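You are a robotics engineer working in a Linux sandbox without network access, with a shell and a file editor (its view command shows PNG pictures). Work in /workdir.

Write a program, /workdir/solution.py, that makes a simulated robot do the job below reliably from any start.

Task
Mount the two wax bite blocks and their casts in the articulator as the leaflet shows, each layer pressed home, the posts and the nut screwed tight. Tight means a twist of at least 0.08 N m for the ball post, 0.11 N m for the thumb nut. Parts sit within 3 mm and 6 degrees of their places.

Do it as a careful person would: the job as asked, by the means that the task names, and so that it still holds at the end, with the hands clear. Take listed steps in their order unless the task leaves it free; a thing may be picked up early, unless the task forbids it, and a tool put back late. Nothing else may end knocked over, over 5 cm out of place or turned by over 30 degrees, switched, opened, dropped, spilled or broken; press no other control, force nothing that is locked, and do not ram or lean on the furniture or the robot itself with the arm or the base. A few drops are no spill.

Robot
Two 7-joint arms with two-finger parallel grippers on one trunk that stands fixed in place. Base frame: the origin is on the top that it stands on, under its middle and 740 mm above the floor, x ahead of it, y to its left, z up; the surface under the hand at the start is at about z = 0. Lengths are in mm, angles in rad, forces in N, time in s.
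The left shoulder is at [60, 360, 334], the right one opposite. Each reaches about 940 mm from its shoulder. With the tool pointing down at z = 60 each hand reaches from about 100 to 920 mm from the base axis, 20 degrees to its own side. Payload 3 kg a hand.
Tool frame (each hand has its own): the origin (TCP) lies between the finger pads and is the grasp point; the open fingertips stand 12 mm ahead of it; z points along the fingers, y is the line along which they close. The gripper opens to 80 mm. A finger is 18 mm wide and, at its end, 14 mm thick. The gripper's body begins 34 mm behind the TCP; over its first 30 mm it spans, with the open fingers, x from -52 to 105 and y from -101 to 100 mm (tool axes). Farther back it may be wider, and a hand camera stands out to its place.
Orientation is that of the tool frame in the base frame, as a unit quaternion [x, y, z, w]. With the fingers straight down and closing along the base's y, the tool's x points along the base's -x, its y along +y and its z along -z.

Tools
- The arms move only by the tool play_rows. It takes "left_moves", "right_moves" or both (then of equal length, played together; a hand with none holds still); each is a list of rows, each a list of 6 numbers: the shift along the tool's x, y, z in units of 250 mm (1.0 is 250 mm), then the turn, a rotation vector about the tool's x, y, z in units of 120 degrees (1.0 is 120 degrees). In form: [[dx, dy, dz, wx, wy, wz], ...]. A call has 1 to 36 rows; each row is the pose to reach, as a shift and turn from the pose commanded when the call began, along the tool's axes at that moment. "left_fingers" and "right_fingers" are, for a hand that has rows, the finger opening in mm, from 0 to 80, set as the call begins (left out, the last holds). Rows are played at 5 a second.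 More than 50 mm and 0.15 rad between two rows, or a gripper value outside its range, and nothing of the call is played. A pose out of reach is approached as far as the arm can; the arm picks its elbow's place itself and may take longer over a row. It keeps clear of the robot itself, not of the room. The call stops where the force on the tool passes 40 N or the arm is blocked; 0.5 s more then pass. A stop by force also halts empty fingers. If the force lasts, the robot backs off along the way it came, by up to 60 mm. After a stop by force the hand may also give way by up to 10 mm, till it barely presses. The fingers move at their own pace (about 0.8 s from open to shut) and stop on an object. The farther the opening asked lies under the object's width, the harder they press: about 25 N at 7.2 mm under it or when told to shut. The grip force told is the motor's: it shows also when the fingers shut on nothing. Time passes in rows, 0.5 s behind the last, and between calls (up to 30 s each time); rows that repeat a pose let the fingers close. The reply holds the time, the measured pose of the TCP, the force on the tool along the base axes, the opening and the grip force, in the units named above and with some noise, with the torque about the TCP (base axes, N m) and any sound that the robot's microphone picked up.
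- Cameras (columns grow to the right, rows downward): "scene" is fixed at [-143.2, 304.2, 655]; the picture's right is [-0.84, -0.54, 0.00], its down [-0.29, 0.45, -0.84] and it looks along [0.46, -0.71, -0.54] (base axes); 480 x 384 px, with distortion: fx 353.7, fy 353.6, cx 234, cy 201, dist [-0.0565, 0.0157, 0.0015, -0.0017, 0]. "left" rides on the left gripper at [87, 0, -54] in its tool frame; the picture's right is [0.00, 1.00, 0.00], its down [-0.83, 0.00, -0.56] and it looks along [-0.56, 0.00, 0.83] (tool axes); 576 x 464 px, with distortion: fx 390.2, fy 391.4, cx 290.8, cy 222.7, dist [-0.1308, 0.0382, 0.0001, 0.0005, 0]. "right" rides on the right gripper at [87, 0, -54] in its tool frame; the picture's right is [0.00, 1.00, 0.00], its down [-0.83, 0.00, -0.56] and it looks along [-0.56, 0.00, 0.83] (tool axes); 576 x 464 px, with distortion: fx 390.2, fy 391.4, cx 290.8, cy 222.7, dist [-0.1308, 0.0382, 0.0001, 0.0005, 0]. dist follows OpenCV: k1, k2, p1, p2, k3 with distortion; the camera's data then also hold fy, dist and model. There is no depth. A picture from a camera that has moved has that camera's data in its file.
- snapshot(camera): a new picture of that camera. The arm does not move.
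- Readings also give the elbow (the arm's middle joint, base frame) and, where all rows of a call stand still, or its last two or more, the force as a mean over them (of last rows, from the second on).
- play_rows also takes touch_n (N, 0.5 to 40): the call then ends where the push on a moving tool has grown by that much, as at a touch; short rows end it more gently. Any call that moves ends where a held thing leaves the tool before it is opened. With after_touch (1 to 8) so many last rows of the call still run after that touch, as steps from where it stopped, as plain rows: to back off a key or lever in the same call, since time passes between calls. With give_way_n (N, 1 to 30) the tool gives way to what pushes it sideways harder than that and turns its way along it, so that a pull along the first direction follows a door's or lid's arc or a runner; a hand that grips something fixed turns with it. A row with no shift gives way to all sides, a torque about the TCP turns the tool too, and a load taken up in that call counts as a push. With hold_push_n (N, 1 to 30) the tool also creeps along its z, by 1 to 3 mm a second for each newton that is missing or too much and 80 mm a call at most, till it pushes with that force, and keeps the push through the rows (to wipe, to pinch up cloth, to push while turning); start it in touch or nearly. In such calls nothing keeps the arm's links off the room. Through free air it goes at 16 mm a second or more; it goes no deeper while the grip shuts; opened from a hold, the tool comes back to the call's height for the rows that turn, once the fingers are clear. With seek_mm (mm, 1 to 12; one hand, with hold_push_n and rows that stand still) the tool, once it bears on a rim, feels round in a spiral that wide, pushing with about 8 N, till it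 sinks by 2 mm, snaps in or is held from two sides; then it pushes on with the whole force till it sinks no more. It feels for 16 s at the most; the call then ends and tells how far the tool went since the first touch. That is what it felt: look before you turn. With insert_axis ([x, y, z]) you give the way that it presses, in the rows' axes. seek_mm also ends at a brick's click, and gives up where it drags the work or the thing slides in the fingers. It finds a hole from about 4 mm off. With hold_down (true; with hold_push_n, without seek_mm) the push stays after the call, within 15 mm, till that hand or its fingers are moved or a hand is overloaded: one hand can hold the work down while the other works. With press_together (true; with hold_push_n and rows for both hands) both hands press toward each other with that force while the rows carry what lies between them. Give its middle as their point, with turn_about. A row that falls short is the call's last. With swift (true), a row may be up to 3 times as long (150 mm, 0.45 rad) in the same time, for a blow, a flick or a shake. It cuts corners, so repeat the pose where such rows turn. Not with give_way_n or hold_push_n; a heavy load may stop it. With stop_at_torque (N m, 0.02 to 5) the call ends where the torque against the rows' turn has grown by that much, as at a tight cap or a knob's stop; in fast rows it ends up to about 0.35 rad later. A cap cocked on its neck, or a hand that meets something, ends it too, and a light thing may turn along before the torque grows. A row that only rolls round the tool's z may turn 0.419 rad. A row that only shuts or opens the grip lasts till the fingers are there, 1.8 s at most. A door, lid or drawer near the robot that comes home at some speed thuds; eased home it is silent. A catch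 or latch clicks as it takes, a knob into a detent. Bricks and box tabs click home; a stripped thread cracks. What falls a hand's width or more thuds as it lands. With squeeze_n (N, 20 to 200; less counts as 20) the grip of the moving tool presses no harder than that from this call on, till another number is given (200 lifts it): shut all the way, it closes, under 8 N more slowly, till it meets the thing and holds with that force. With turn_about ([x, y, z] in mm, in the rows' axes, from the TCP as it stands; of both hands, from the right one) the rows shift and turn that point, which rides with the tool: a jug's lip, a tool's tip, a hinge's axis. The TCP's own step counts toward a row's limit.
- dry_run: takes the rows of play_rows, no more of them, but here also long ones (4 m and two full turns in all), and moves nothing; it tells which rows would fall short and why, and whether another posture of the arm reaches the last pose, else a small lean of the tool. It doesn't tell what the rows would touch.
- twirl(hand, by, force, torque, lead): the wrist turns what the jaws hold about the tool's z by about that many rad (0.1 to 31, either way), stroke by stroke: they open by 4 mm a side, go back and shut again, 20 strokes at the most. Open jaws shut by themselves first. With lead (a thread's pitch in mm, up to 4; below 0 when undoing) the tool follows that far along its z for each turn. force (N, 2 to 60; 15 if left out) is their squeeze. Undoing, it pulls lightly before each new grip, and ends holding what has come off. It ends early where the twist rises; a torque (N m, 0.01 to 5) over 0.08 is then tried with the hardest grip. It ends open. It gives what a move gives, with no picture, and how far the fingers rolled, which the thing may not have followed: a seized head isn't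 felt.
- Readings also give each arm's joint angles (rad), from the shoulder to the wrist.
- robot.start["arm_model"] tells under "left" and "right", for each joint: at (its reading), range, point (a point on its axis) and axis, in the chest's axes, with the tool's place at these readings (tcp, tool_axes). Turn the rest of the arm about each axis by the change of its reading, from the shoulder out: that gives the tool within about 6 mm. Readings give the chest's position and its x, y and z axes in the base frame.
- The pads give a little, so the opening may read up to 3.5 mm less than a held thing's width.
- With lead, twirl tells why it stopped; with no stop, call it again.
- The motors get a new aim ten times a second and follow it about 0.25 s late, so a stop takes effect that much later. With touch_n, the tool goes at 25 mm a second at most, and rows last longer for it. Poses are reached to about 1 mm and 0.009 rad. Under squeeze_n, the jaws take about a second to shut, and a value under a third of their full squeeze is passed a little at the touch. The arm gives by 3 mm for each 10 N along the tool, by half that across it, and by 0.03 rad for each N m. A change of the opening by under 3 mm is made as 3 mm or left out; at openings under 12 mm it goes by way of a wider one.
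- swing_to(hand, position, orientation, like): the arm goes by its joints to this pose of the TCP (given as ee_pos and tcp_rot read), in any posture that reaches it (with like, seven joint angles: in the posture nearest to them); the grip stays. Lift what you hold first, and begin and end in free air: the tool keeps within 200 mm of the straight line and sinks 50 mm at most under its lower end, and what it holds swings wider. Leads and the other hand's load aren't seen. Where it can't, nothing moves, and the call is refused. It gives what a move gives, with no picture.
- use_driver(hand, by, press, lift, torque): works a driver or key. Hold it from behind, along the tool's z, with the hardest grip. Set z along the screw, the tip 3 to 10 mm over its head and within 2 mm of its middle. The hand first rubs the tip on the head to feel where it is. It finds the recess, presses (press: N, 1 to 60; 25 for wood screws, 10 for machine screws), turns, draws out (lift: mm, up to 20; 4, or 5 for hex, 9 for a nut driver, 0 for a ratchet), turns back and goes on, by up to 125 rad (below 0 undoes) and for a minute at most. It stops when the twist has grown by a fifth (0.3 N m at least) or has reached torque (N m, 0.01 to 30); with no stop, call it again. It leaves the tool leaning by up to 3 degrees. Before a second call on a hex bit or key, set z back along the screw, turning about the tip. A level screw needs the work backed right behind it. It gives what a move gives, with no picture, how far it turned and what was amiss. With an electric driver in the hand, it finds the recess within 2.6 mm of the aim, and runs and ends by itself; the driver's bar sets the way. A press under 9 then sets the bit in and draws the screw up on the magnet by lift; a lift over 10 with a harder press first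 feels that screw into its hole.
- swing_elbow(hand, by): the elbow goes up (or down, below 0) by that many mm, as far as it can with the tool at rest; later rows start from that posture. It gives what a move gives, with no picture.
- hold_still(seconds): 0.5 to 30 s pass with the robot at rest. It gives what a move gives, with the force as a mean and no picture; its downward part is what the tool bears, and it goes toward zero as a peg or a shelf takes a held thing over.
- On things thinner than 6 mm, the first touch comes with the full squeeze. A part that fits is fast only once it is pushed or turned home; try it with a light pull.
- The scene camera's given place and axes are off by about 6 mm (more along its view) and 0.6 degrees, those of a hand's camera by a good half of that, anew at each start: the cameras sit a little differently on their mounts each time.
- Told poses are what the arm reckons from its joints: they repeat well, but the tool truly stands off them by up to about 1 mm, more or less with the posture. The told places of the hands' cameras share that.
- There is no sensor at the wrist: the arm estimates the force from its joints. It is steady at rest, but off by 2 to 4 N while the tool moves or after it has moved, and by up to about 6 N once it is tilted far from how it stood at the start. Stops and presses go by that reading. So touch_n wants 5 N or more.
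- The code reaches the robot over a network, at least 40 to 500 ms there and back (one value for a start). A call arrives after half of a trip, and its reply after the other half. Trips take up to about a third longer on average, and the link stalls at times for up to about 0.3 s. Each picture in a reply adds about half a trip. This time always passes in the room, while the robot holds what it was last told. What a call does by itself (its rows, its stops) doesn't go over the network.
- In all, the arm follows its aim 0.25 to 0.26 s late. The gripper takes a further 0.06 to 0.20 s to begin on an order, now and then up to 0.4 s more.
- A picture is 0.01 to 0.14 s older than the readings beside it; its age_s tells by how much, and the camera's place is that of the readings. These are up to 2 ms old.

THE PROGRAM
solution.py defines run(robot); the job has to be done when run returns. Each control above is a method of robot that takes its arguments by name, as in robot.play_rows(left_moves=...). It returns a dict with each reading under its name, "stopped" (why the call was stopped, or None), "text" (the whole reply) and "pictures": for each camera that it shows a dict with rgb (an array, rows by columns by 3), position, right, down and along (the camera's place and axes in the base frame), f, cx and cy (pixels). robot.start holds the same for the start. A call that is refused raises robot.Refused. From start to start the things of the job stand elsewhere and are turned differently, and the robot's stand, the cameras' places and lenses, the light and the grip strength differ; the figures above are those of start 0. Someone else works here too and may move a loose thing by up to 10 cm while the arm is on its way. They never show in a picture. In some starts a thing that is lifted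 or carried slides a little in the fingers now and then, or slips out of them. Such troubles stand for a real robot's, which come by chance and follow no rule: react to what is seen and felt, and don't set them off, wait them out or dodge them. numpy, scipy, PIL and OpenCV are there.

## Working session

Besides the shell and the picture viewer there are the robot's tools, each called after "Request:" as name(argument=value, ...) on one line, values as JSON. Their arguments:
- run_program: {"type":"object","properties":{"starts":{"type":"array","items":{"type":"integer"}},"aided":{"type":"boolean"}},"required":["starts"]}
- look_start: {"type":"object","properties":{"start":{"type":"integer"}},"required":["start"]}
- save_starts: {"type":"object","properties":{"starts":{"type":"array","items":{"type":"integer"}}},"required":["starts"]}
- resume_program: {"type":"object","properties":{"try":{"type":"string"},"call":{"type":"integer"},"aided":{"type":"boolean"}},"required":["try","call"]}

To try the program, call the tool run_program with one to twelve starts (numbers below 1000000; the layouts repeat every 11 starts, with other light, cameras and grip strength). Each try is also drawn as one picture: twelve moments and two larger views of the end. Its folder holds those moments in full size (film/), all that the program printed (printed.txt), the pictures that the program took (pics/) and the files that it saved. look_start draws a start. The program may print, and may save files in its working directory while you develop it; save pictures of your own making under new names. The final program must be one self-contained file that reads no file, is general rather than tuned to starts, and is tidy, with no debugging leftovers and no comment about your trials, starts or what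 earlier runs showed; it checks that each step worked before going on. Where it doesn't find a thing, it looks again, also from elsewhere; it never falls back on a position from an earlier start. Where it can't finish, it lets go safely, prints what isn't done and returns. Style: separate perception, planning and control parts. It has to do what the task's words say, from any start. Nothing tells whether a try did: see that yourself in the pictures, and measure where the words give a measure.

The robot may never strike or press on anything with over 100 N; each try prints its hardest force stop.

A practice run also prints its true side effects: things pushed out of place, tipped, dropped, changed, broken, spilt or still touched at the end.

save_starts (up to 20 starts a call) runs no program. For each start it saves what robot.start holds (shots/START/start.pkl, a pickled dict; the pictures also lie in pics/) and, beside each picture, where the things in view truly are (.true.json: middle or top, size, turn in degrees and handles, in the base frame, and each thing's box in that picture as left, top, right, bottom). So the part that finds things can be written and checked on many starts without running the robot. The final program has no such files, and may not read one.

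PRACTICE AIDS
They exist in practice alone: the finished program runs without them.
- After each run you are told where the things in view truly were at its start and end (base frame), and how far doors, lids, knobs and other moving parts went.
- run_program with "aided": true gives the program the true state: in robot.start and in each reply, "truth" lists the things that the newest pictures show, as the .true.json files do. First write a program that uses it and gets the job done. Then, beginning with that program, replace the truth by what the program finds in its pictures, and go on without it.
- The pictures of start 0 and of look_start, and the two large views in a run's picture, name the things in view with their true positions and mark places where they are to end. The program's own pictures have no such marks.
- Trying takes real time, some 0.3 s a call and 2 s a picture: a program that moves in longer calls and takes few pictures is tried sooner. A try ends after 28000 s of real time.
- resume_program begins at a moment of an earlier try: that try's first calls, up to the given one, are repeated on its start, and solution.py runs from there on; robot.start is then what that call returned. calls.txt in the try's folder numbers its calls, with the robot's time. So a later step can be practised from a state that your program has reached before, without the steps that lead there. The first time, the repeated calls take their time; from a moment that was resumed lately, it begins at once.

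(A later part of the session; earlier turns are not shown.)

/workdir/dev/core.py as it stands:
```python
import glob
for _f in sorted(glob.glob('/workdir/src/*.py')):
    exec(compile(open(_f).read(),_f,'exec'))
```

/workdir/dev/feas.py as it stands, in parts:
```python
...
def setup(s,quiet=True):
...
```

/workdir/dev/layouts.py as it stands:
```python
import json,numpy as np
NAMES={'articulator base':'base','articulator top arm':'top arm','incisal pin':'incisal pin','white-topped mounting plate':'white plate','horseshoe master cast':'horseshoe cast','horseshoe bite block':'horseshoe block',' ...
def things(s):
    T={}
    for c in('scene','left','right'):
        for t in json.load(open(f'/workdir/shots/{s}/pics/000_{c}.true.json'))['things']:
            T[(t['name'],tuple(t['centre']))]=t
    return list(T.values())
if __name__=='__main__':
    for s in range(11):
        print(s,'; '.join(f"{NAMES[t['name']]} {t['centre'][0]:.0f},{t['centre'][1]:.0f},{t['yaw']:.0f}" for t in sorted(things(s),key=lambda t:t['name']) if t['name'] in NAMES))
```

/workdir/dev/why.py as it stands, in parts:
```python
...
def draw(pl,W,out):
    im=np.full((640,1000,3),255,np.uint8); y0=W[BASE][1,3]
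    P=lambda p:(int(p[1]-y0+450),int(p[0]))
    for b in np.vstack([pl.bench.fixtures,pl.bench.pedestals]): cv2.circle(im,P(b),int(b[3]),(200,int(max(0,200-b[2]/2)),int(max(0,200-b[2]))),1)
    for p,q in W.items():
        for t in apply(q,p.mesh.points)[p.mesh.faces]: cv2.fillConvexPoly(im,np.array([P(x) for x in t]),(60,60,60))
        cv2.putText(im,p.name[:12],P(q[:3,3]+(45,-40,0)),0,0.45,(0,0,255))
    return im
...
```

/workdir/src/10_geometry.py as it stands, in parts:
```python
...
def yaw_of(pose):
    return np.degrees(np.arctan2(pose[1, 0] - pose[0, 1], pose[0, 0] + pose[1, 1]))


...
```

```bash
cd /workdir; cat src/33_detect.py src/50_control.py dev/rig.py dev/feas.py dev/why.py; cat /tmp/t.sh /tmp/v.py
```

```text
# ----------------------------------------------------------------------------------------------
# Perception, part 2: finding the parts by their colours and shapes
# ----------------------------------------------------------------------------------------------

# Logarithms of red over green and of blue over green, counted from those of the mat.
HUES = {"mat": (0, 0), "grey": (0.16, 0.08), "teal": (-0.085, 0.05), "wax": (0.88, 0.32), "blue": (-0.29, 0.51),
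        "brass": (0.29, -0.4), "wood": (0.26, -0.15), "stone": (-0.03, 0.25), "orange": (0.9, -0.4)}
# The hue of each part, and the height at which it shows its outline from above.
LOOKS = {"base": ("grey", 10), "top arm": ("grey", 14), "white plate": ("grey", 18), "incisal table": ("grey", 10),
         "horseshoe cast": ("teal", 14), "keyed cast": ("teal", 17), "horseshoe block": ("wax", 8),
         "palate block": ("wax", 14), "blue plate": ("blue", 20), "thumb nut": ("brass", 11), "rack": ("wood", 30)}
CELL = 2.0
GRID = np.stack(np.meshgrid(np.arange(0, 640, CELL), np.arange(-900, 900, CELL), indexing="ij"), -1)


def hue_of(view):
    red, green, blue = np.log(cv2.GaussianBlur(view.rgb, (0, 0), 1.2) + 6).transpose(2, 0, 1)
    return np.dstack([red - green, blue - green])


def mat_hue(views):
    """The hue in which one camera shows the mat: the commonest among the greenest third of its pictures."""
    hues = np.vstack([hue_of(view)[::4, ::4].reshape(-1, 2) for view in views])
    centre = np.median(hues[hues[:, 0] < np.quantile(hues[:, 0], 0.33)], axis=0)
    for _ in range(8):
        centre = hues[np.linalg.norm(hues - centre, axis=1) < 0.06].mean(0)
    return centre


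def filled(size, triangles):
    mask = np.zeros(size[::-1], np.uint8)
    for triangle in np.rint(triangles * 4).astype(np.int32):
        cv2.fillConvexPoly(mask, triangle, 1, shift=2)
    return mask


def silhouette(view, mesh, pose):
    return filled(view.size, view.project(apply(pose, mesh.points))[mesh.faces])


def disc(radius):
    return cv2.getStructuringElement(cv2.MORPH_ELLIPSE, (2 * int(radius) + 1,) * 2)


def own_fingers(view):
    return finger_mesh(view.opening), view.tool


def radius_of(mesh):
    return float(np.linalg.norm(mesh.points[:, :2], axis=1).max())


class Overview:
    """Pictures from above, as (view, hue of the mat in it), and what they tell about each cell of the grid."""

    def __init__(self, shots):
        self.views, self.shares, self.unhidden = [view for view, _ in shots], [], []
        for view, mat in shots:
            misfit = ((hue_of(view)[:, :, None] - mat - list(HUES.values())) ** 2).sum(-1)
            shares = np.exp(-(misfit - misfit.min(-1, keepdims=True)) / 0.003)
            shares = (shares / shares.sum(-1, keepdims=True)).astype(np.float32)
            self.shares.append(dict(zip(HUES, shares.transpose(2, 0, 1))))
            self.unhidden.append(1 - cv2.dilate(silhouette(view, *own_fingers(view)), disc(12)).astype(np.float32))

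    def plan(self, images, z):
        """One image for each view, laid onto the plane at this height with the steepest view on top; NaN where unseen."""
        points, total, weights = np.dstack([GRID, np.full(GRID.shape[:2], z)]), 0, 0
        for view, image, unhidden in zip(self.views, images, self.unhidden):
            pixels = view.project(points)
            weight = view.inside(pixels) * sample(unhidden, pixels) * unit(view.camera[:3, 3] - points)[..., 2] ** 24
            total, weights = total + weight * sample(image, pixels), weights + weight
        return (total / np.where(weights > 1e-12, weights, np.nan)).astype(np.float32)

    def guesses(self, kind, count=3):
        """The (match, pose) pairs where a patch of the part's hue and outline lies on the mat."""
        (hue, z), mesh = LOOKS[kind], MESHES[kind]
        own, mat = (self.plan([shares[name] for shares in self.shares], z) for name in (hue, "mat"))
        inner, outer = np.nan_to_num(own, nan=0.4), np.nan_to_num((1 - own + mat) / 2, nan=0.4)
        middle = int(radius_of(mesh) / CELL) + 6
        yaws, matches = range(0, 1 if kind in ROUND else 360, 10), []
        for yaw in yaws:
            corners = apply(turn("z", yaw), mesh.points)[:, 1::-1] / CELL + middle
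            shape = filled((2 * middle + 1,) * 2, corners[mesh.faces])
            core, rim = cv2.erode(shape, disc(1)), cv2.dilate(shape, disc(4)) - cv2.dilate(shape, disc(1))
            matches.append(cv2.filter2D(inner, -1, core / core.sum()) * cv2.filter2D(outer, -1, rim / rim.sum()))
        best, index, found = np.max(matches, 0), np.argmax(matches, 0), []
        while len(found) < count and best.max() > 0.35:
            cell = np.unravel_index(best.argmax(), best.shape)
            found.append((float(best[cell]), shift(*GRID[cell]) @ turn("z", yaws[index[cell]])))
            best[np.linalg.norm(GRID - GRID[cell], axis=-1) < 40] = 0
        return found

    def fit(self, mesh, guess, doubt, hiders=(), count=2):
        """Fit a mesh in the views that look down on it most steeply."""
        views = [view for view in self.views if view.inside(view.project(guess[:3, 3]), 10)]
        views.sort(key=lambda view: unit(guess[:3, 3] - view.camera[:3, 3])[2])
        return fit_edges([(view, mesh, [own_fingers(view), *hiders]) for view in views[:count]], guess, doubt)

    def mat(self, bodies):
        """The share of bare mat in each cell, if these (mesh, pose) bodies were taken away."""
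        covers = [cv2.dilate(sum(silhouette(view, *body) for body in bodies), disc(6)) > 0 for view in self.views]
        return self.plan([np.maximum(shares["mat"], cover) for shares, cover in zip(self.shares, covers)], 0)


# ----------------------------------------------------------------------------------------------
# Control of one arm
# ----------------------------------------------------------------------------------------------

PITCH = 1.0


class Arm:
    def __init__(self, robot, side, sounds):
        self.robot, self.side, self.sounds = robot, side, sounds
        self.chain = Chain(robot.start, side)
        self.correction, self.mat = np.eye(4), None
        self.note(robot.start)

    def note(self, reply):
        side = self.side
        self.pose = pose_of(reply[f"{side}_ee_pos"], Rotation.from_quat(reply[f"{side}_tcp_rot"]).as_matrix())
        self.joints = np.array(reply[f"{side}_joint angles"])
        self.force, self.torque = np.array(reply[f"{side}_ft_force"]), np.array(reply[f"{side}_torque"])
        self.opening, self.gripping = reply[f"{side}_width"], reply[f"{side}_grasp_force"] > 5
        self.stopped, self.text = reply.get("stopped"), reply["text"]
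        self.sounds += re.findall(r"snap|click|pop|crack|thud", " ".join(re.findall(r"heard:.*", self.text)))

    def look(self):
        picture = self.robot.snapshot(camera=self.side)["pictures"][self.side]
        return View(picture, self.correction, self.opening)

    def rows(self, targets, pace, spin_pace):
        """Rows that lead through the targets in steps of at most pace mm and spin_pace degrees."""
        poses = [self.pose]
        for target in targets:
            start = poses[-1]
            count = int(np.ceil(max(distance(start, target) / pace, angle(start, target) / spin_pace, 1e-6)))
            poses += [between(start, target, (index + 1) / count) for index in range(count)]
        steps = [inverse(self.pose) @ pose for pose in poses[1:]]
        return [[*map(float, step[:3, 3] / 250), *map(float, spin_of(step) / np.radians(120))] for step in steps]

    def play(self, rows, fingers=None, **options):
        options[f"{self.side}_moves"] = rows
        if fingers is not None:
            options[f"{self.side}_fingers"] = float(fingers)
        self.note(self.robot.play_rows(**options))

    def can_reach(self, *targets):
        reply = self.robot.dry_run(**{f"{self.side}_moves": self.rows(targets, 1000, 80)})
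        return "fall short" not in reply["text"]

    def glide(self, *targets, pace=20.0, spin_pace=7.0, rest=1, **options):
        """Move in straight lines; returns whether the arm ran to the end without a stop."""
        rows = self.rows(targets, pace, spin_pace)
        if len(rows) + rest > 36:
            return self.glide(*targets, pace=pace * 1.15, spin_pace=min(spin_pace * 1.15, 8.4), rest=rest, **options)
        self.play(rows + rows[-1:] * rest, **options)
        return not self.stopped

    def arrive(self, target, **options):
        """Move through free air and make sure that the tool is there."""
        self.glide(target, rest=2, **options)
        if not self.stopped and (distance(self.pose, target) > 0.3 or angle(self.pose, target) > 0.25):
            self.glide(target, rest=2)
        if self.stopped or distance(self.pose, target) > 2 or angle(self.pose, target) > 1.5:
            raise Setback(f"the {self.side} hand did not get where it should ({self.stopped or 'out of reach'})")

    def set_fingers(self, opening, **options):
        self.play([[0.0] * 6] * 4, opening, **options)

    def swing(self, joints):
        """Go by the joints; where the robot refuses that, lead the tool along the same way."""
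        tools = self.chain.forward(np.linspace(self.joints, joints, 9)[1:])[0]
        try:
            self.note(self.robot.swing_to(hand=self.side, position=tools[-1, :3, 3].tolist(), like=joints.tolist(),
                                          orientation=Rotation.from_matrix(tools[-1, :3, :3]).as_quat().tolist()))
        except self.robot.Refused:
            if not self.can_reach(*tools):
                raise Blocked(f"the {self.side} arm cannot get there") from None
            for pair in tools.reshape(-1, 2, 4, 4):
                if not self.glide(*pair):
                    break
        if self.stopped or distance(self.pose, tools[-1]) > 10:
            raise Setback(f"the {self.side} arm was stopped on its way")

    def creep(self, target, touch=9.0):
        """Move at a pace at which a touch does no harm; returns whether nothing was touched."""
        return self.glide(target, pace=5.0, spin_pace=4.0, rest=2, touch_n=touch)

    def open_to(self, opening):
        for _ in range(3):
            if abs(self.opening - opening) > 2:
                self.set_fingers(opening)

    def grasp(self, squeeze):
        """Shut the fingers and wait until they stand still."""
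        for _ in range(4):
            before = self.opening
            self.set_fingers(0, squeeze_n=squeeze)
            if abs(self.opening - before) < 0.4:
                break

    def press(self, limit, floor, step=1.2):
        """Push down step by step, giving way sideways, until the load reaches the limit, the tool is down at the
        floor or something is heard. Returns the load."""
        unloaded, drift, load, heard = self.force, np.zeros(2), np.zeros(3), len(self.sounds)
        for _ in range(30):
            aside = np.zeros(2)
            if load[2] > 3.5:
                drift += 0.05 * load[:2]
                aside = np.clip(drift + 0.1 * load[:2], -1, 1)
            self.glide(shift(*aside, -step) @ self.pose, rest=2)
            load = self.force - unloaded
            if self.stopped or load[2] >= limit or self.pose[2, 3] < floor or self.sounds[heard:]:
                break
        return load

    def twirl(self, degrees, squeeze, torque):
        """One screwing stroke, which ends with the fingers open; returns whether the torque was reached."""
        self.note(self.robot.twirl(hand=self.side, by=float(np.radians(degrees)), force=squeeze, torque=torque, lead=PITCH))
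        return "torque asked" in (self.stopped or "")

    def ease(self, load):
        """Take a load off the tool."""
        self.glide(shift(*load / 3.3) @ self.pose, pace=2.0)
"""Development harness: traces the job into trace.txt, logs pictures and fits, prints a short summary."""
import sys,time,pickle,os,re,traceback,glob,shutil; sys.path.insert(0,'/workdir/dev')
import core
from lib2 import *
np.set_printoptions(precision=1,suppress=True,linewidth=220)
LOG=[]; R=None; OUT=open('trace.txt','w',buffering=1); J=None
def say(*a): print(f'[{R.n} {R.now:.0f}s]',*a,file=OUT)
def fmt(h): return f'{h.side[0]} w{h.grip.width:.0f}{"a" if h.grip.aside else ""} y{h.yaw:.0f} t{h.tilt} r{h.roll:.0f}' if h else '-'
def show(x):
    if isinstance(x,Part): return x.name
    if isinstance(x,Hold): return fmt(x)
    if isinstance(x,Arm): return x.side
    if isinstance(x,Move): return f'<{x.part.name} {x.cost:.1f} {fmt(x.take)} > {fmt(x.put)} @{show(x.goal)}>'
    if isinstance(x,np.ndarray): return str(np.r_[x[:3,3],yaw_of(x),lean_of(x)]) if x.shape==(4,4) else str(x)
    if isinstance(x,(tuple,list)): return '('+', '.join(map(show,x))+')'
    if isinstance(x,float): return f'{x:.2f}'
    if isinstance(x,(View,dict,Overview)) or callable(x): return '.'
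    return str(x)[:60]
def trace(cls,*names,after=False):
    for n in names:
        def wrap_(f,n=n):
            def g(self,*a,**k):
                if not after: say(n,*map(show,a))
                o=f(self,*a,**k)
                if after and o is not None: say(n,*map(show,a),'->',show(o))
                return o
            return g
        if hasattr(cls,n): setattr(cls,n,wrap_(getattr(cls,n)))
def watch_fit(name):
    f0=getattr(core,name)
    def fit(scenes,pose,doubt,frame=None,**k):
        f=f0(scenes,pose,doubt,frame,**k); who=sys._getframe(1).f_code.co_name; fr=pose if frame is None else frame
        if who in('<genexpr>','fit','fit_widening'): return f
        say(f'     fit {who} s={f.support:.2f} n={f.count} d={xyzr(inverse(fr)@f.pose@inverse(pose)@fr)}')
        if LOG: LOG[-1]['fits'].append((who,scenes[0][1].lofts,pose,f.pose,f.support,[(m.lofts,p) for m,p in scenes[0][2][:2]]))
        return f
    setattr(core,name,fit)
watch_fit('fit_edges'); watch_fit('fit_widening')
class Rig(Spy):
    def __init__(s,r,n=0): super().__init__(r); s.n=n; s.now=0
    def __getattr__(s,name):
        f=getattr(s.r,name)
        def g(**k):
            s.n+=1
            try: o=f(**k)
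            except s.Refused as e: say(f'   ! refused {name}:',e); raise
            s.take(o); s.last=o; s.now=o.get('time') or s.now
            if name=='dry_run' and 'fall short' in o['text']: say('   ! dry',o['text'][:300])
            e=extra(o['text']) if name not in('snapshot','dry_run') else ''
            if e.strip() and not(name=='twirl' and 'stopped' not in e and 'heard' not in e): say('   !',e[:200])
            return o
        return g
_look=Arm.look
def look(a):
    v=_look(a); LOG.append(dict(pic=R.last['pictures'][a.side],cor=a.correction,w=a.opening,truth=R.last.get('truth'),side=a.side,n=R.n,fits=[])); return v
Arm.look=look
_press=Arm.press
def press_(a,limit,floor,*r,**k):
    F0=a.force; g=a.glide; rows=[]
    def glide(*x,**y):
        o=g(*x,**y); rows.append(f'{a.pose[2,3]-floor:.1f}:{(a.force-F0)[2]:.0f}({np.linalg.norm((a.force-F0)[:2]):.0f})'); return o
    a.glide=glide
    try: o=_press(a,limit,floor,*r,**k)
    finally: del a.glide
    say('   press over floor',' '.join(rows)); return o
Arm.press=press_
_grasp=Arm.grasp
def grasp(a,sq): _grasp(a,sq); say(f'   grasp w={a.opening} f={R.last[a.side+"_grasp_force"]}')
Arm.grasp=grasp
_init=Setback.__init__
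def init(s,*a): _init(s,*a); say('SETBACK',*a)
Setback.__init__=init
def truth_line(parts):
    if 'base' not in R.T: return ''
    B=inverse(tpose(R.T['base'])); o=[]
    for p in parts:
        ts=[t for t in (R.__dict__.get('posts',[]) if p.kind=='post' else [R.T.get(p.kind)]) if t]
        if not ts: continue
        d,t=min(((inverse(p.seat)@B@tpose(dict(t,yaw=t.get('yaw',0))),t) for t in ts),key=lambda x:np.linalg.norm(x[0][:3,3]))
        o.append(f"{p.kind[:3]+p.kind.split()[-1][0]} {d[0,3]:.0f},{d[1,3]:.0f},{d[2,3]:.0f}"+('' if p.round else f' y{yaw_of(d):.0f}')+(f" t{t.get('tilt')}" if t.get('tilt') else ''))
    return ' | '.join(o)
_mount=Job.mount
def mount(j,part):
    say('=====',part.name); _mount(j,part); say('TRUE',truth_line(j.mounted))
    pickle.dump(dict(n=R.n,things={k.name:v for k,v in j.things.items()},fix=j.bench.fixtures,bare=j.bench.bare,arms={k:(a.correction,a.mat) for k,a in j.arms.items()},done=len(j.mounted)),open(f'state{len(j.mounted)}.pkl','wb'))
Job.mount=mount
trace(Hands,'take','set_down','survey','come_clear'); trace(Job,'put_on','tighten','push_home')
trace(Planner,'towards_mounting','towards_room','turning','push',after=True); trace(Bench,'off_seat',after=True); trace(Job,'lower',after=True)
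def begin(robot,n=0):
    global R,J
    R=Rig(robot,n); J=Job(R); return J
def restore(j,run,done):
    s=pickle.load(open(f'/workdir/runs/{run}/state{done}.pkl','rb')); R.n=s['n']
    j.things.update({p:s['things'][p.name] for p in(BASE,RACK,*LEAFLET)}); j.bench.fixtures,j.bench.bare=s['fix'],s['bare']; j.mounted+=LEAFLET[:done]
    for k,a in j.arms.items(): a.correction,a.mat=s['arms'][k]
def finish():
    pickle.dump(LOG,open('log.pkl','wb')); print(f'{R.now:.0f}s',J.sounds.count('snap'),'snaps',J.sounds.count('pop'),'pops',truth_line(LEAFLET))
def run(robot):
    j=begin(robot)
    try: j.run()
    except Exception: traceback.print_exc(file=OUT); print(traceback.format_exc()[-400:])
    finally: finish()
import sys,time; sys.path.insert(0,'/workdir/dev')
from survey_data import *
def setup(s,quiet=True):
    st=pickle.load(open(f'/workdir/shots/{s%11}/start.pkl','rb')); C={k:Chain(st,k) for k in('left','right')}
    b=Bench(joined(c.column() for c in C.values())); f=f'/tmp/bench{s}.pkl'
    if quiet and os.path.exists(f):
        th,b.fixtures,b.bare=pickle.load(open(f,'rb')); b.things.update({p:th[p.name] for p in(BASE,RACK,*LEAFLET)}); return Planner(C,b),b.things
    V,T,c=load(s); t=time.time(); m=mat_hue(V[6:9]),mat_hue(V[9:12])
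    b.survey(Overview([(v,m[0]) for v in V[6:9]]+[(v,m[1]) for v in V[9:11]]),[])
    pickle.dump(({p.name:q for p,q in b.things.items()},b.fixtures,b.bare),open(f,'wb'))
    if not quiet:
        o=[]
        for p,q in b.things.items():
            tr=[dict(t,yaw=t.get('yaw',0)) for t in T if NAMES.get(t['name'])==p.kind]; g=min(map(tpose,tr),key=lambda g:distance(g,q))
            c=q@shift(z=63) if p is PIN else q
            o.append(f'{np.linalg.norm((c-g)[:2,3]):.1f}'+('' if p.round else f'/{wrap(yaw_of(q)-yaw_of(g)):.0f}'))
        print(s,*o,'foot',b.fixtures[12,0]-11,len(b.fixtures),f'{time.time()-t:.0f}s',flush=True)
    return Planner(C,b),b.things
def fmt(h): return f'{h.side[0]} w{h.grip.width:.0f}{"a" if h.grip.aside else ""} y{h.yaw:.0f} t{h.tilt} r{h.roll:.0f}' if h else '-'
def say(n,m,t): print(f'  {n:28s} {m.cost:4.1f} {fmt(m.take):22s} {fmt(m.put):22s}',*((m.goal[:2,3],round(yaw_of(m.goal))) if m.take else ()),f'{time.time()-t:.0f}s',flush=True)
def simulate(pl,W):
    for k in range(4):
        t=time.time(); m=pl.towards_room(W)
        if not m.take: break
        say('ROOM '+m.part.name,m,t); W[m.part]=m.goal
    for part in LEAFLET:
        for k in range(4):
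            t=time.time(); m=pl.towards_mounting(part,W); W[m.part]=m.goal if m.take else seat_of(part,W); on=on_articulator(part,W)
            if m.cost>2 or not on: say(part.name if on else '  relay '+m.part.name,m,t)
            if on: break
        if part.torque:
            w=pl.turning(part,W)
            if not w or w[1]<60: print('     turning',part.name,w and (fmt(w[0]),w[1]))
        if part.push and not pl.push(part,W): print('     no push',part.name)
if __name__=='__main__':
    for s in map(int,sys.argv[2:]):
        if sys.argv[1]=='d': setup(s,False)
        else: print('== layout',s%11); simulate(*setup(s))
import sys; sys.path.insert(0,'/workdir/dev')
from feas import *
def why(pl,W,part,pose,rise,friends,holds=None,n=6):
    rows=[]
    for side in('left','right'):
        sp=pl.space(side,W,friends); named={p.name:placed_balls(p.mesh,q) for p,q in W.items()}
        F=pl.bench.fixtures; named.update(trunk=F[:12],leaflet=F[F[:,3]==10],clutter=F[F[:,3]==9],body=sp.body)
        H=[h for h in holds or pl.holds(part.grips,part.rolls) if h.side==side]
        if not H: continue
        T=np.array([pose@h.pose for h in H]); J,S=sp.chain.postures(*(shift(z=z)@T for z in(rise,rise/2,0)))
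        for h,t,j,s in zip(H,T,J,S):
            if not np.isfinite(s): continue
            g={}
            for k,b in named.items():
                fr=any(k==p.name for p in friends) or k=='body'
                x=min(box_gap(HAND_BOXES,shift(z=z)@t,b) for z in(0,rise/2,rise)); g['H '+k]=max(x,2*x-3) if fr else x
                if not fr: g['F '+k]=2*box_gap(finger_boxes(h.grip.opening),t,b)
            g['floor']=lowest(HAND_BOXES,t); g['arm']=min(sp.arm_gap(j),sp.arm_gap(sp.chain.solve(t,j)[0][0]))
            w=sorted(g,key=g.get)[:3]; rows.append((g[w[0]],f'   {fmt(h):22s} strain {s:.1f} '+', '.join(f'{k} {g[k]:.0f}' for k in w)))
    for r in sorted(rows,reverse=True)[:n]: print(r[1])
    if not rows: print('   no posture')
def draw(pl,W,out):
    im=np.full((640,1000,3),255,np.uint8); y0=W[BASE][1,3]
    P=lambda p:(int(p[1]-y0+450),int(p[0]))
    for b in np.vstack([pl.bench.fixtures,pl.bench.pedestals]): cv2.circle(im,P(b),int(b[3]),(200,int(max(0,200-b[2]/2)),int(max(0,200-b[2]))),1)
    for p,q in W.items():
        for t in apply(q,p.mesh.points)[p.mesh.faces]: cv2.fillConvexPoly(im,np.array([P(x) for x in t]),(60,60,60))
        cv2.putText(im,p.name[:12],P(q[:3,3]+(45,-40,0)),0,0.45,(0,0,255))
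    return im
if __name__=='__main__':
    ims=[draw(*setup(s),'') for s in(11,13,15,19)]
    cv2.imwrite('/tmp/a.png',cv2.resize(np.vstack([np.hstack(ims[:2]),np.hstack(ims[2:])]),None,fx=.7,fy=.7,interpolation=cv2.INTER_AREA))
    pl,W=setup(13); p=LEAFLET[3]; W=assembled(p,W); print('L2 palate take'); why(pl,W,p,W[p],50,[p]); print('put'); why(pl,without(W,p),p,seat_of(p,W),36,before(p))
    pl,W=setup(15); p=NUT; W=assembled(p,W); print('L4 nut turn'); why(pl,without(W,p),p,seat_of(p,W),50,before(p),[h for h in pl.holds(p.grips) if not h.tilt],12)
    p=LEAFLET[7]; W=assembled(p,setup(15)[1]); print('L4 post turn'); why(pl,without(W,p),p,seat_of(p,W),50,before(p),[h for h in pl.holds(p.grips) if not h.tilt],12)
#!/bin/bash
# compact trace: t.sh RUN from-pattern lines
grep -v "fit locate_articulator s=0.[5-9]\| take \|put_on\|come_clear\|grasp w" /workdir/runs/$1/trace.txt | sed -n "/$2/,\$p" | sed 's/; the commanded pose.*//; s/towards_mounting [a-z -]*\. -> //; s/  */ /g' | cut -c1-${4:-210} | head -${3:-60}
import pickle,sys; sys.path.insert(0,'/workdir/dev')
from show import sheet
L=pickle.load(open(f'/workdir/runs/{sys.argv[1]}/log.pkl','rb')); idx=[int(a) for a in sys.argv[2:]] or range(len(L))
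print(len(L),[l['n'] for l in L])
sheet([L[i]['pic']['rgb'][...,:3] for i in idx],2,'/tmp/a.png')
```

```bash
cd /workdir; ls runs | tail -12; ls runs/032_start22 | head -30; /tmp/t.sh 032_start22 "." 60 260
```

```text
031_start14
031_start15
031_start16
031_start17
031_start18
031_start19
031_start20
031_start21
032_start22
032_start23
032_start24
032_start27
calls.txt
film
film.png
log.pkl
pics
printed.txt
solution.py
trace.txt
[10 14s] fit camera_correction s=0.70 n=790 d=[ 0.2 -0.3 0.1 -0.2 -0.2 -0.2]
[16 21s] fit camera_correction s=0.64 n=899 d=[-0.1 0.2 -0.1 0.2 0. -0. ]
[16 21s] survey ()
[29 37s] towards_room . -> <top arm 2.5 r w32 y90 t0 r-7 > r w32 y90 t0 r-7 @[ 440. -250. 0. -134.9 0. ]>
[33 57s] fit locate s=0.97 n=548 d=[ 1.4 0.7 -0.3 0.1 0.1 0. ]
[37 67s] set_down [ 440. -250. 0. -134.9 0. ] r w32 y90 t0 r-7
[42 75s] fit measure_held s=0.91 n=485 d=[ 0.5 -0.6 -0.3 -0.2 -0.2 0.1]
[48 84s] press over floor 6.3:0(0) 5.1:0(1) 3.8:1(0) 3.8:5(0) 3.7:8(2)
[51 90s] towards_room . -> <articulator base 3.9 r w71 y90 t33 r0 > r w71 y90 t33 r0 @[ 406.1 -473.8 0.5 -96.1 0. ]>
[57 99s] fit locate s=0.95 n=317 d=[-0.3 1.5 -0.6 0. 0. -0. ]
[64 118s] fit locate s=0.95 n=331 d=[-3.2 -0.9 -1.5 0. -0. 5.2]
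[64 118s] towards_room . -> <articulator base inf - > - @None>
[64 118s] ===== white-topped plate
[64 118s] <white-topped plate 8.4 r w70 y90 t47 r-7 > r w70 y90 t47 r-7 @[ 403.6 -470.4 13. -90.8 0.5]>
[69 138s] fit locate s=0.90 n=381 d=[-0.3 0.8 -0.7 -0. 0. 0.2]
[70 141s] ! stopped in row 12 (right hand): the force on the tool changed by as much as was asked
[70 141s] SETBACK the hand touched something on its way down to the white-topped plate
[71 144s] survey ()
[85 161s] ===== white-topped plate
[85 161s] <white-topped plate 9.5 r w72 y120 t47 r7 > r w72 y120 t47 r7 @[ 402.1 -471. 13.5 -90.7 0. ]>
[89 192s] fit locate s=0.86 n=372 d=[-0.3 0.7 -0.4 -0. -0.1 0.5]
[90 195s] ! stopped in row 12 (right hand): the force on the tool changed by as much as was asked
[90 195s] SETBACK the hand touched something on its way down to the white-topped plate
[91 198s] survey ()
[106 218s] ===== white-topped plate
[106 218s] <incisal table 4.3 l w32 y220 t-7 r0 > l w32 y220 t-7 r0 @[ 350. -250. 0. 0. 0.]>
[111 255s] fit locate s=0.71 n=169 d=[ 3.1 1.1 0.4 0. 0. -0. ]
[115 265s] set_down [ 350. -250. 0. 0. 0.] l w32 y220 t-7 r0
[118 266s] fit measure_held s=0.79 n=193 d=[ 1.7 -0.1 -0.5 0.2 0.1 0.3]
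[125 277s] press over floor 7.2:-0(0) 6.2:-0(1) 5.2:-0(1) 5.0:2(1) 5.0:4(1) 4.7:6(1)
[128 283s] <horseshoe cast 11.1 l w70 y270 t0 r0 > l w70 y270 t0 r0 @[ 330. -380. 0. -135.6 0. ]>
[132 301s] fit locate s=0.58 n=722 d=[-1.3 2.7 0. -0. -0. 0.4]
[136 311s] set_down [ 330. -380. 0. -135.6 0. ] l w70 y270 t0 r0
[139 313s] fit measure_held s=0.47 n=901 d=[ 0.1 0.8 -0.6 0.1 -0.5 0.4]
[145 323s] press over floor 6.4:0(1) 5.0:0(0) 4.6:2(1) 4.5:3(2) 4.4:6(1)
[148 328s] <white-topped plate 7.9 r w68 y145 t47 r7 > r w68 y145 t47 r7 @[ 402.3 -471. 13.6 -90.7 0. ]>
[152 351s] ! dry right hand would fall short: row 1 (row 1: the arm would meet the robot's body; short by 66.0 mm and 0.0 rad; no clear posture reaches the last pose from here; it does with the tool turned by [0.209, 0.017, -0.157] rad about the base axes)
[152 351s] SETBACK the right arm cannot go down there
[153 354s] survey ()
[167 372s] ===== white-topped plate
[167 372s] <horseshoe cast 10.4 l w70 y90 t-20 r0 > l w70 y90 t-20 r0 @[ 330. -380. 0. -135.9 0. ]>
[171 408s] fit locate s=0.54 n=747 d=[-2.6 1.3 0.3 0.1 -0.1 -0.1]
[175 418s] set_down [ 330. -380. 0. -135.9 0. ] l w70 y90 t-20 r0
[177 418s] fit measure_held s=0.48 n=667 d=[ 0.4 -0.9 0.1 -0.2 -0.3 -0.3]
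[183 427s] press over floor 6.8:-0(0) 5.6:0(1) 5.1:1(1) 4.8:4(1) 4.7:6(2)
[186 433s] <horseshoe cast 10.9 l w70 y90 t-20 r0 > l w70 y90 t-20 r0 @[ 330. -380. 0. -135.6 0. ]>
[188 433s] fit locate s=0.54 n=757 d=[-0.4 -0.2 0.4 0.1 -0.1 -0.4]
[192 464s] set_down [ 330. -380. 0. -135.6 0. ] l w70 y90 t-20 r0
[194 464s] fit measure_held s=0.49 n=659 d=[ 0.1 -1. -0.5 -0.4 -0.2 -0.3]
[201 475s] press over floor 7.1:-1(0) 5.9:-1(1) 4.9:0(0) 4.8:2(0) 4.8:3(1) 4.7:6(2)
[204 481s] <horseshoe cast 10.8 l w70 y90 t-20 r0 > l w70 y90 t-20 r0 @[ 330. -380. 0. -135.8 0. ]>
[206 481s] fit locate s=0.53 n=744 d=[-0.5 0.3 0.5 0.1 -0.1 -0.6]
[210 512s] set_down [ 330. -380. 0. -135.8 0. ] l w70 y90 t-20 r0
[212 512s] fit measure_held s=0.48 n=658 d=[-0. -1.3 -0.3 -0.3 -0.3 -0.1]
[218 521s] press over floor 6.8:0(1) 5.4:1(1) 4.7:2(1) 4.7:4(1) 4.7:6(3)
[221 528s] <horseshoe cast 11.1 l w70 y90 t-20 r0 > l w70 y90 t-20 r0 @[ 330. -380. 0. -135.8 0. ]>
[223 528s] fit locate s=0.55 n=762 d=[-0.7 0.2 0.4 0.1 -0.1 -0.5]
[227 559s] set_down [ 330. -380. 0. -135.8 0. ] l w70 y90 t-20 r0
[229 559s] fit measure_held s=0.49 n=663 d=[ 0.2 -0.6 -0.3 -0.2 -0.1 -0.4]
[235 569s] press over floor 7.5:0(1) 6.3:2(1) 4.9:2(1) 4.5:4(2) 4.5:7(1)
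```

```bash
cd /workdir; cat dev/lib2.py | head -110; cat dev/survey_data.py dev/show.py
```

```text
import sys,time,pickle; sys.path.insert(0,'/workdir/dev')
from core import *
from layouts import NAMES
np.set_printoptions(precision=1,suppress=True,linewidth=200)
CENTRE={'base':-5,'top arm':-2.5,'horseshoe cast':-1,'keyed cast':-1,'horseshoe block':2,'palate block':2}
import os
START=int(os.getcwd().split('start')[-1].split('_')[0])%11 if 'start' in os.getcwd() else 3
def tpose(t):
    n=NAMES[t['name']]; return pose_of([*t['centre'][:2],t['foot_top_z'][0]])@turn('z',t['yaw'])@shift(0,-CENTRE.get(n,0),0)
def xyzr(p): r=np.degrees(spin_of(p)); return np.r_[p[:3,3],r]
KNOWN=('time','left','right','chest','stops so far')
def extra(t): return ' | '.join(l for l in t.split('\n') if not l.startswith(KNOWN))
class Spy:
    """robot proxy that keeps truth and pictures"""
    def __init__(s,r): s.r=r; s.start=dict(pickle.load(open('/workdir/shots/%d/start.pkl'%START,'rb')),**{k:v for k,v in r.start.items() if v is not None}); s.Refused=r.Refused; s.T={}; s.pics=[]; s.take(r.start); s.last=r.start
    def take(s,o):
        posts=[t for t in o.get('truth',[]) if t['name']=='ball post']
        if posts: s.posts=posts
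        for t in o.get('truth',[]):
            if t['name'] in NAMES: s.T[NAMES[t['name']]]=t
    def __getattr__(s,n):
        f=getattr(s.r,n)
        def g(**k):
            o=f(**k); s.take(o); s.last=o
            if 'time' in o: s.time=o['time']
            return o
        return g
class Lab:
    def __init__(s,robot,cal=None):
        s.r=Spy(robot); s.arms={k:Arm(s.r,k) for k in('left','right')}; s.views=[]
        for k,a in s.arms.items():
            if cal: c=cal[k]; a.correction=pose_of(c[:3],spin(np.array(c[3:])/1000))
    def look(s,a,tag=''):
        v=a.look(); s.views.append(dict(pic=s.r.last['pictures'][a.side],cor=a.correction,w=a.opening,tag=tag,truth=s.r.last.get('truth'),side=a.side)); pickle.dump(s.views,open('views.pkl','wb')); return v
    def rep(s,a,tag): print(' ',tag,a.pose[:3,3],'F',a.force,'Tz %.3f'%a.torque[2],'w',a.opening,extra(a.text))
    def pt(s,n): t=s.r.T[n]; print('   TRUE',n,t['centre'],t['yaw'],t['tilt'],t['foot_top_z'])
    def things(s,a,skip=()):
        D={n:placed_balls(MESHES[n],tpose(t)) for n,t in s.r.T.items() if n in MESHES and n!='post'}
        for i,t in enumerate(s.r.posts): D[f'post{i}']=placed_balls(MESHES['post'],tpose(t))
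        o=s.arms['left' if a.side=='right' else 'right']
        D['other']=np.vstack([o.chain.column(),np.vstack(o.chain.links(o.joints))+(0,0,0,20)])
        y,z=np.meshgrid(np.arange(-700,700,20),np.arange(0,270,15)); D['leaflet']=np.c_[542+0.576*z.ravel()+11.5,y.ravel(),z.ravel(),np.full(y.size,10)]
        D['mast']=np.c_[np.linspace((-30,0,0),(-90,0,500),12),np.full(12,65)]
        return {k:v for k,v in D.items() if k not in skip}
    def go(s,a,tool,skip=(),load=None,q=None):
        if q is None:
            q,c=a.chain.postures(tool); q=q[0]; assert np.isfinite(c[0]),'no posture'
        t=time.time(); way=Space(a.chain,s.things(a,skip)).route(a.joints,q,a.opening,load); t=time.time()-t
        assert way is not None,'no route'
        for j in way:
            t0=s.r.time if hasattr(s.r,'__dict__') and 'time' in s.r.__dict__ else 0; j0=a.joints
            a.swing(j); print('  swing dq %.2f in %.1fs; joints off %.3f; tool off %.1f; plan %.1fs'%(np.abs(j-j0).max(),s.r.time-t0,np.abs(a.joints-j).max(),distance(a.pose,a.chain.forward(j)[0][0]),t),extra(a.text)[:200])
    def park(s,a): s.go(a,shift(300,360 if a.side=='left' else -360,620)@DOWN)
def grip(p,yaw,tilt): return shift(*p)@turn('z',yaw)@turn('y',tilt)@DOWN@shift(z=-PAD_CENTRE)
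def fingers(v): return (finger_mesh(v.opening),v.tool)
def up(p,z): return shift(z=z)@p
CAL3={'left':[0.97,-2.94,-0.1,1.37,-2.05,-0.84],'right':[3.01,2.02,-0.2,-0.2,-1.77,-2.41]}

def press(a,F0,force,travel,ref,step=1.2,show=True):
    z0=a.pose[2,3]; drift=np.zeros(2)
    for i in range(40):
        load=a.force-F0
        if load[2]>=force or z0-a.pose[2,3]>travel or a.stopped: break
        side=np.zeros(2)
        if load[2]>3.5: drift+=0.05*load[:2]; side=np.clip(drift+0.1*load[:2],-1,1)
        a.glide(shift(*side,-step)@a.pose,rest=2)
        if show and ((a.force-F0)[2]>2 or extra(a.text)): print('    ',xyzr(ref(a.pose)),'F',a.force-F0,extra(a.text))
def pick(L,a,n,g,w,squeeze=200,P=None,doubt=(2,2,.5,.1,.1,2)):
    M=MESHES[n]; given=P is not None
    for k in range(3):
        if not given: P=at_height(tpose(L.r.T[n]),0)
        if a.opening<75: a.set_fingers(80)
        L.go(a,up(P@g,65)); v=L.look(a,'pick '+n)
        if given or distance(P,tpose(L.r.T[n]))<4: break
    f=fit_edges([(v,M,[fingers(v)])],P,doubt); print('  pick fit',round(f.support,2),xyzr(inverse(P)@f.pose)); P=f.pose
    a.glide(up(P@g,35),fingers=w); a.arrive(P@g,pace=10); F0=a.force; a.set_fingers(0,squeeze_n=squeeze); a.set_fingers(0,squeeze_n=squeeze); L.rep(a,'grip'); print('   dF',a.force-F0,L.r.last[a.side+'_grasp_force']); H=inverse(a.pose)@P
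    a.glide(up(a.pose,45),pace=10); return H
def aim(L,a,n,H,seat,stack,skip=None,hover=16,doubt=(2,1,1,1.5,2,2)):
    M=MESHES[n]; B=at_height(tpose(L.r.T['base']),0)
    S=B@seat; L.go(a,up(S@inverse(H),45),skip=(skip or n,),load=(M,H)); a.arrive(up(S@inverse(H),hover))
    v=L.look(a,'place '+n)
    f=fit_edges([(v,M,[fingers(v)])],v.tool@H,doubt,frame=v.tool); print('  held fit',round(f.support,2),f.count,xyzr(inverse(v.tool@H)@f.pose)); held=f.pose; H=inverse(v.tool)@held
    A=Mesh(*MESHES['base'].lofts,*[apply(p,l) for m,p in stack for l in MESHES[m].lofts])
    f=fit_edges([(v,A,[fingers(v),(M,held)])],B,(2,2,.7,.1,.1,1)); print('  base fit',round(f.support,2),f.count,xyzr(inverse(B)@f.pose))
    return H,f.pose
def layer(L,a,n,g,w,seat,stack,squeeze=200,push=16,pressat=None):
    print('=====',n); M=MESHES[n]
    H=pick(L,a,n,g,w,squeeze); H,B=aim(L,a,n,H,seat,stack); S=B@seat
    T=S@inverse(H); a.arrive(up(T,9)); F0=a.force; a.glide(up(T,6),pace=3)
    press(a,F0,push,12,lambda p:inverse(S)@p@H)
    a.glide(up(a.pose,(a.force[2]-F0[2])/3.3),pace=2); a.set_fingers(w); a.glide(up(a.pose,40),pace=10)
    def check():
        a.set_fingers(80); v=L.look(a,'after '+n); f=fit_edges([(v,M,[fingers(v)])],S,(2,2,2,1.5,1.5,2)); print('  after fit',round(f.support,2),xyzr(inverse(B)@f.pose)); L.pt(n); return f.pose
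    now=check()
    if pressat:
        p,yaw,tilt,w2=pressat; T=S@grip(p,yaw,tilt); a.glide(up(T,45),fingers=w2); a.arrive(up(T,16)); F0=a.force
        press(a,F0,27,16,lambda p:inverse(S)@p@shift(z=12),1.5)
        a.glide(up(a.pose,45),pace=10); now=check()
    stack.append((n,seat)); return B

def best(L,a,n,P,S,points,yaws,tilts,w,friends=(),rise=(65,45)):
    T=L.things(a); sp=Space(a.chain,T,(n,)); T2={k:v for k,v in T.items() if k!=n}; sq=Space(a.chain,T2,('base',*friends))
    C=[(p,y,t) for p in points for y in yaws for t in tilts]; G=np.array([grip(*c) for c in C])
    c1,_=sp.stances(P@G,w,rise[0]); c2,_=sq.stances(S@G,w,rise[1]); c=c1+c2+[abs(x[2])/60 for x in C]
    for i in np.argsort(c)[:3]: print('  option',C[i],round(c1[i],2),round(c2[i],2))
    return G[c.argmin()]
import sys; sys.path.insert(0,'/workdir/dev')
from shapes import *
from lib2 import tpose,xyzr,NAMES
import glob,time
def load(s):
    d=glob.glob(f'/workdir/runs/03[1-2]_start{s}')[0]; L=pickle.load(open(d+'/log.pkl','rb'))
    if not os.path.exists(d+'/cal2.pkl'):
        pickle.dump({k:camera_correction([View(l["pic"],np.eye(4),l["w"]) for l in L[i:i+3]]).pose for k,i in(("left",0),("right",3))},open(d+'/cal2.pkl','wb'))
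    cal=pickle.load(open(d+'/cal2.pkl','rb')); V=[View(l['pic'],cal[l['side']],l['w']) for l in L]
    T={}
    for l in L:
        for t in l['truth']: T[(t['name'],round(t['centre'][0]/20) if t['name']=='ball post' else 0)]=t
    return V,list(T.values()),cal
if __name__=='__main__':
    for s in range(11,22):
        t=time.time(); V,T,cal=load(s); o=[]
        for i in(0,3):
            f=fit_edges([(v,finger_mesh(v.opening,(FINGER_PAD,)),[]) for v in V[i:i+3]],V[i].tool,[.01]*6,search=False); o+=[round(f.support,2),xyzr(cal['left' if i==0 else 'right'])]
        print(s,*o,round(time.time()-t,1))
    V,T,c=load(11); W,_,_=load(13)
    sheet([v.rgb.astype(np.uint8) for v in (V[6],V[7],V[8],V[10],W[7],W[8])],2,'/tmp/a.png')
    for t in T: print(t['name'],t['centre'],t.get('size'))
import pickle,sys,numpy as np,cv2
from PIL import Image
def crop(l,c,size):
    p=l['pic']; d=np.array(c)-p['position']; z=d@p['along']
    u=d@p['right']/z*p['f']+p['cx']; v=d@p['down']/z*p['f']+p['cy']; r=size/2/z*p['f']
    s=380/(2*r)
    M=np.array([[-s,0,190+s*u],[0,-s,190+s*v]])
    return cv2.warpAffine(p['rgb'],M,(380,380),flags=cv2.INTER_CUBIC)
def sheet(ims,cols,out):
    ims=list(ims)
    while len(ims)%cols: ims.append(np.zeros_like(ims[0]))
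    Image.fromarray(np.vstack([np.hstack(ims[i:i+cols]) for i in range(0,len(ims),cols)])).save(out)
if __name__=='__main__':
    log=pickle.load(open('runs/006_start3/log.pkl','rb'))
    ims=[]
    for n,c,s in(('white-topped mounting plate',[158,-108,13],100),('horseshoe master cast',[320,-16,14],100),('horseshoe bite block',[461,-2,10],90)):
        L=[(i,l) for i,l in enumerate(log) if l['tag']==n]
        print(n,[(i,np.round(l['pic']['along'],1).tolist()) for i,l in L])
        ims+=[crop(l,c,s) for i,l in (L[:1]+L[-4:])]
    sheet(ims,5,'/tmp/a.png')
```

View /workdir/shots/0/pics/000_scene.png

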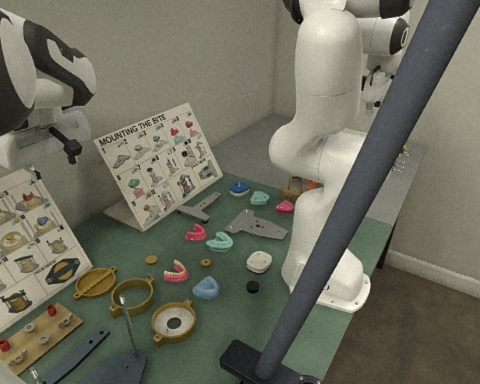

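```bash
cd /workdir; cat > /tmp/d.py <<'E'
import sys; sys.path.insert(0,'/workdir/dev')
from why import *
ims=[draw(*setup(s),'') for s in(11,13,15,19)]
cv2.imwrite('/tmp/a.png',cv2.resize(np.vstack([np.hstack(ims[:2]),np.hstack(ims[2:])]),None,fx=.7,fy=.7,interpolation=cv2.INTER_AREA))
for s in range(11,22):
    pl,W=setup(s)
    print(s%11,' '.join(f"{p.kind.split()[0][:4]}{p.kind.split()[-1][0]}({q[0,3]:.0f},{q[1,3]:.0f},{yaw_of(q):.0f})" for p,q in W.items() if p.kind not in RACK_HOLES))
E
python /tmp/d.py
```

```text
0 baseb(267,-452,-86) rackr(218,-672,91) whitp(184,-316,-90) horsc(315,-328,-90) horsb(399,-328,-84) palab(237,-590,-95) keyec(337,-591,-75) bluep(434,-611,-104) incit(155,-233,-0) topa(475,-459,-0) thumn(301,-235,-0)
1 baseb(257,-172,-93) rackr(347,-387,102) whitp(215,-40,-93) horsc(316,-35,-95) horsb(416,-25,-85) palab(202,-300,-110) keyec(320,-296,-88) bluep(408,-296,-89) incit(149,20,0) topa(474,-161,-0) thumn(430,43,-0)
2 baseb(262,-171,-89) rackr(306,-386,96) whitp(150,-41,-80) horsc(329,-13,-82) horsb(448,-9,-73) palab(176,-300,-105) keyec(314,-299,-74) bluep(467,-295,-90) incit(250,11,-0) topa(474,-158,-0) thumn(363,63,-0)
3 baseb(307,-163,-96) rackr(296,-390,99) whitp(158,-107,-82) horsc(320,-14,-98) horsb(460,-0,-77) palab(211,-297,-100) keyec(344,-298,-88) bluep(478,-304,-71) incit(138,10,0) topa(476,-158,0) thumn(430,66,0)
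4 baseb(282,-470,-87) rackr(233,-688,83) whitp(204,-324,-99) horsc(324,-325,-96) horsb(433,-308,-81) palab(192,-595,-81) keyec(313,-594,-80) bluep(396,-637,-93) incit(258,-247,0) topa(458,-459,0) thumn(310,-251,0)
5 baseb(306,-150,-89) rackr(318,-379,87) whitp(156,-70,-95) horsc(327,-22,-94) horsb(472,-31,-77) palab(162,-195,-66) keyec(314,-293,-85) bluep(462,-321,-90) incit(371,48,-0) topa(474,-161,-0) thumn(320,62,0)
6 baseb(291,-166,-91) rackr(428,-393,85) whitp(142,-148,-84) horsc(328,-19,-95) horsb(446,-1,-72) palab(220,-289,-81) keyec(335,-288,-82) bluep(414,-307,-90) incit(215,55,-0) topa(475,-161,0) thumn(224,-6,0)
7 baseb(276,-152,-88) rackr(290,-370,93) whitp(177,-25,-73) horsc(329,-7,-96) horsb(415,-24,-108) palab(123,-204,-67) keyec(332,-281,-86) bluep(421,-330,-103) incit(174,52,0) topa(473,-159,-0) thumn(419,82,-0)
8 baseb(281,-464,-96) rackr(354,-687,102) whitp(199,-320,-84) horsc(330,-336,-89) horsb(461,-308,-109) palab(182,-605,-113) keyec(324,-594,-90) bluep(420,-597,-94) incit(166,-224,0) topa(465,-456,2) thumn(314,-250,0)
9 baseb(292,-159,-96) rackr(342,-387,86) whitp(164,-31,-87) horsc(326,-19,-93) horsb(439,5,-60) palab(141,-225,-86) keyec(334,-304,-98) bluep(454,-296,-99) incit(242,55,0) topa(460,-158,-1) thumn(305,59,0)
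10 baseb(291,-172,-95) rackr(271,-381,87) whitp(159,-33,-113) horsc(331,-25,-102) horsb(449,-2,-55) palab(120,-185,-102) keyec(316,-302,-87) bluep(452,-327,-114) incit(251,-40,-0) topa(477,-162,-0) thumn(325,59,0)
```

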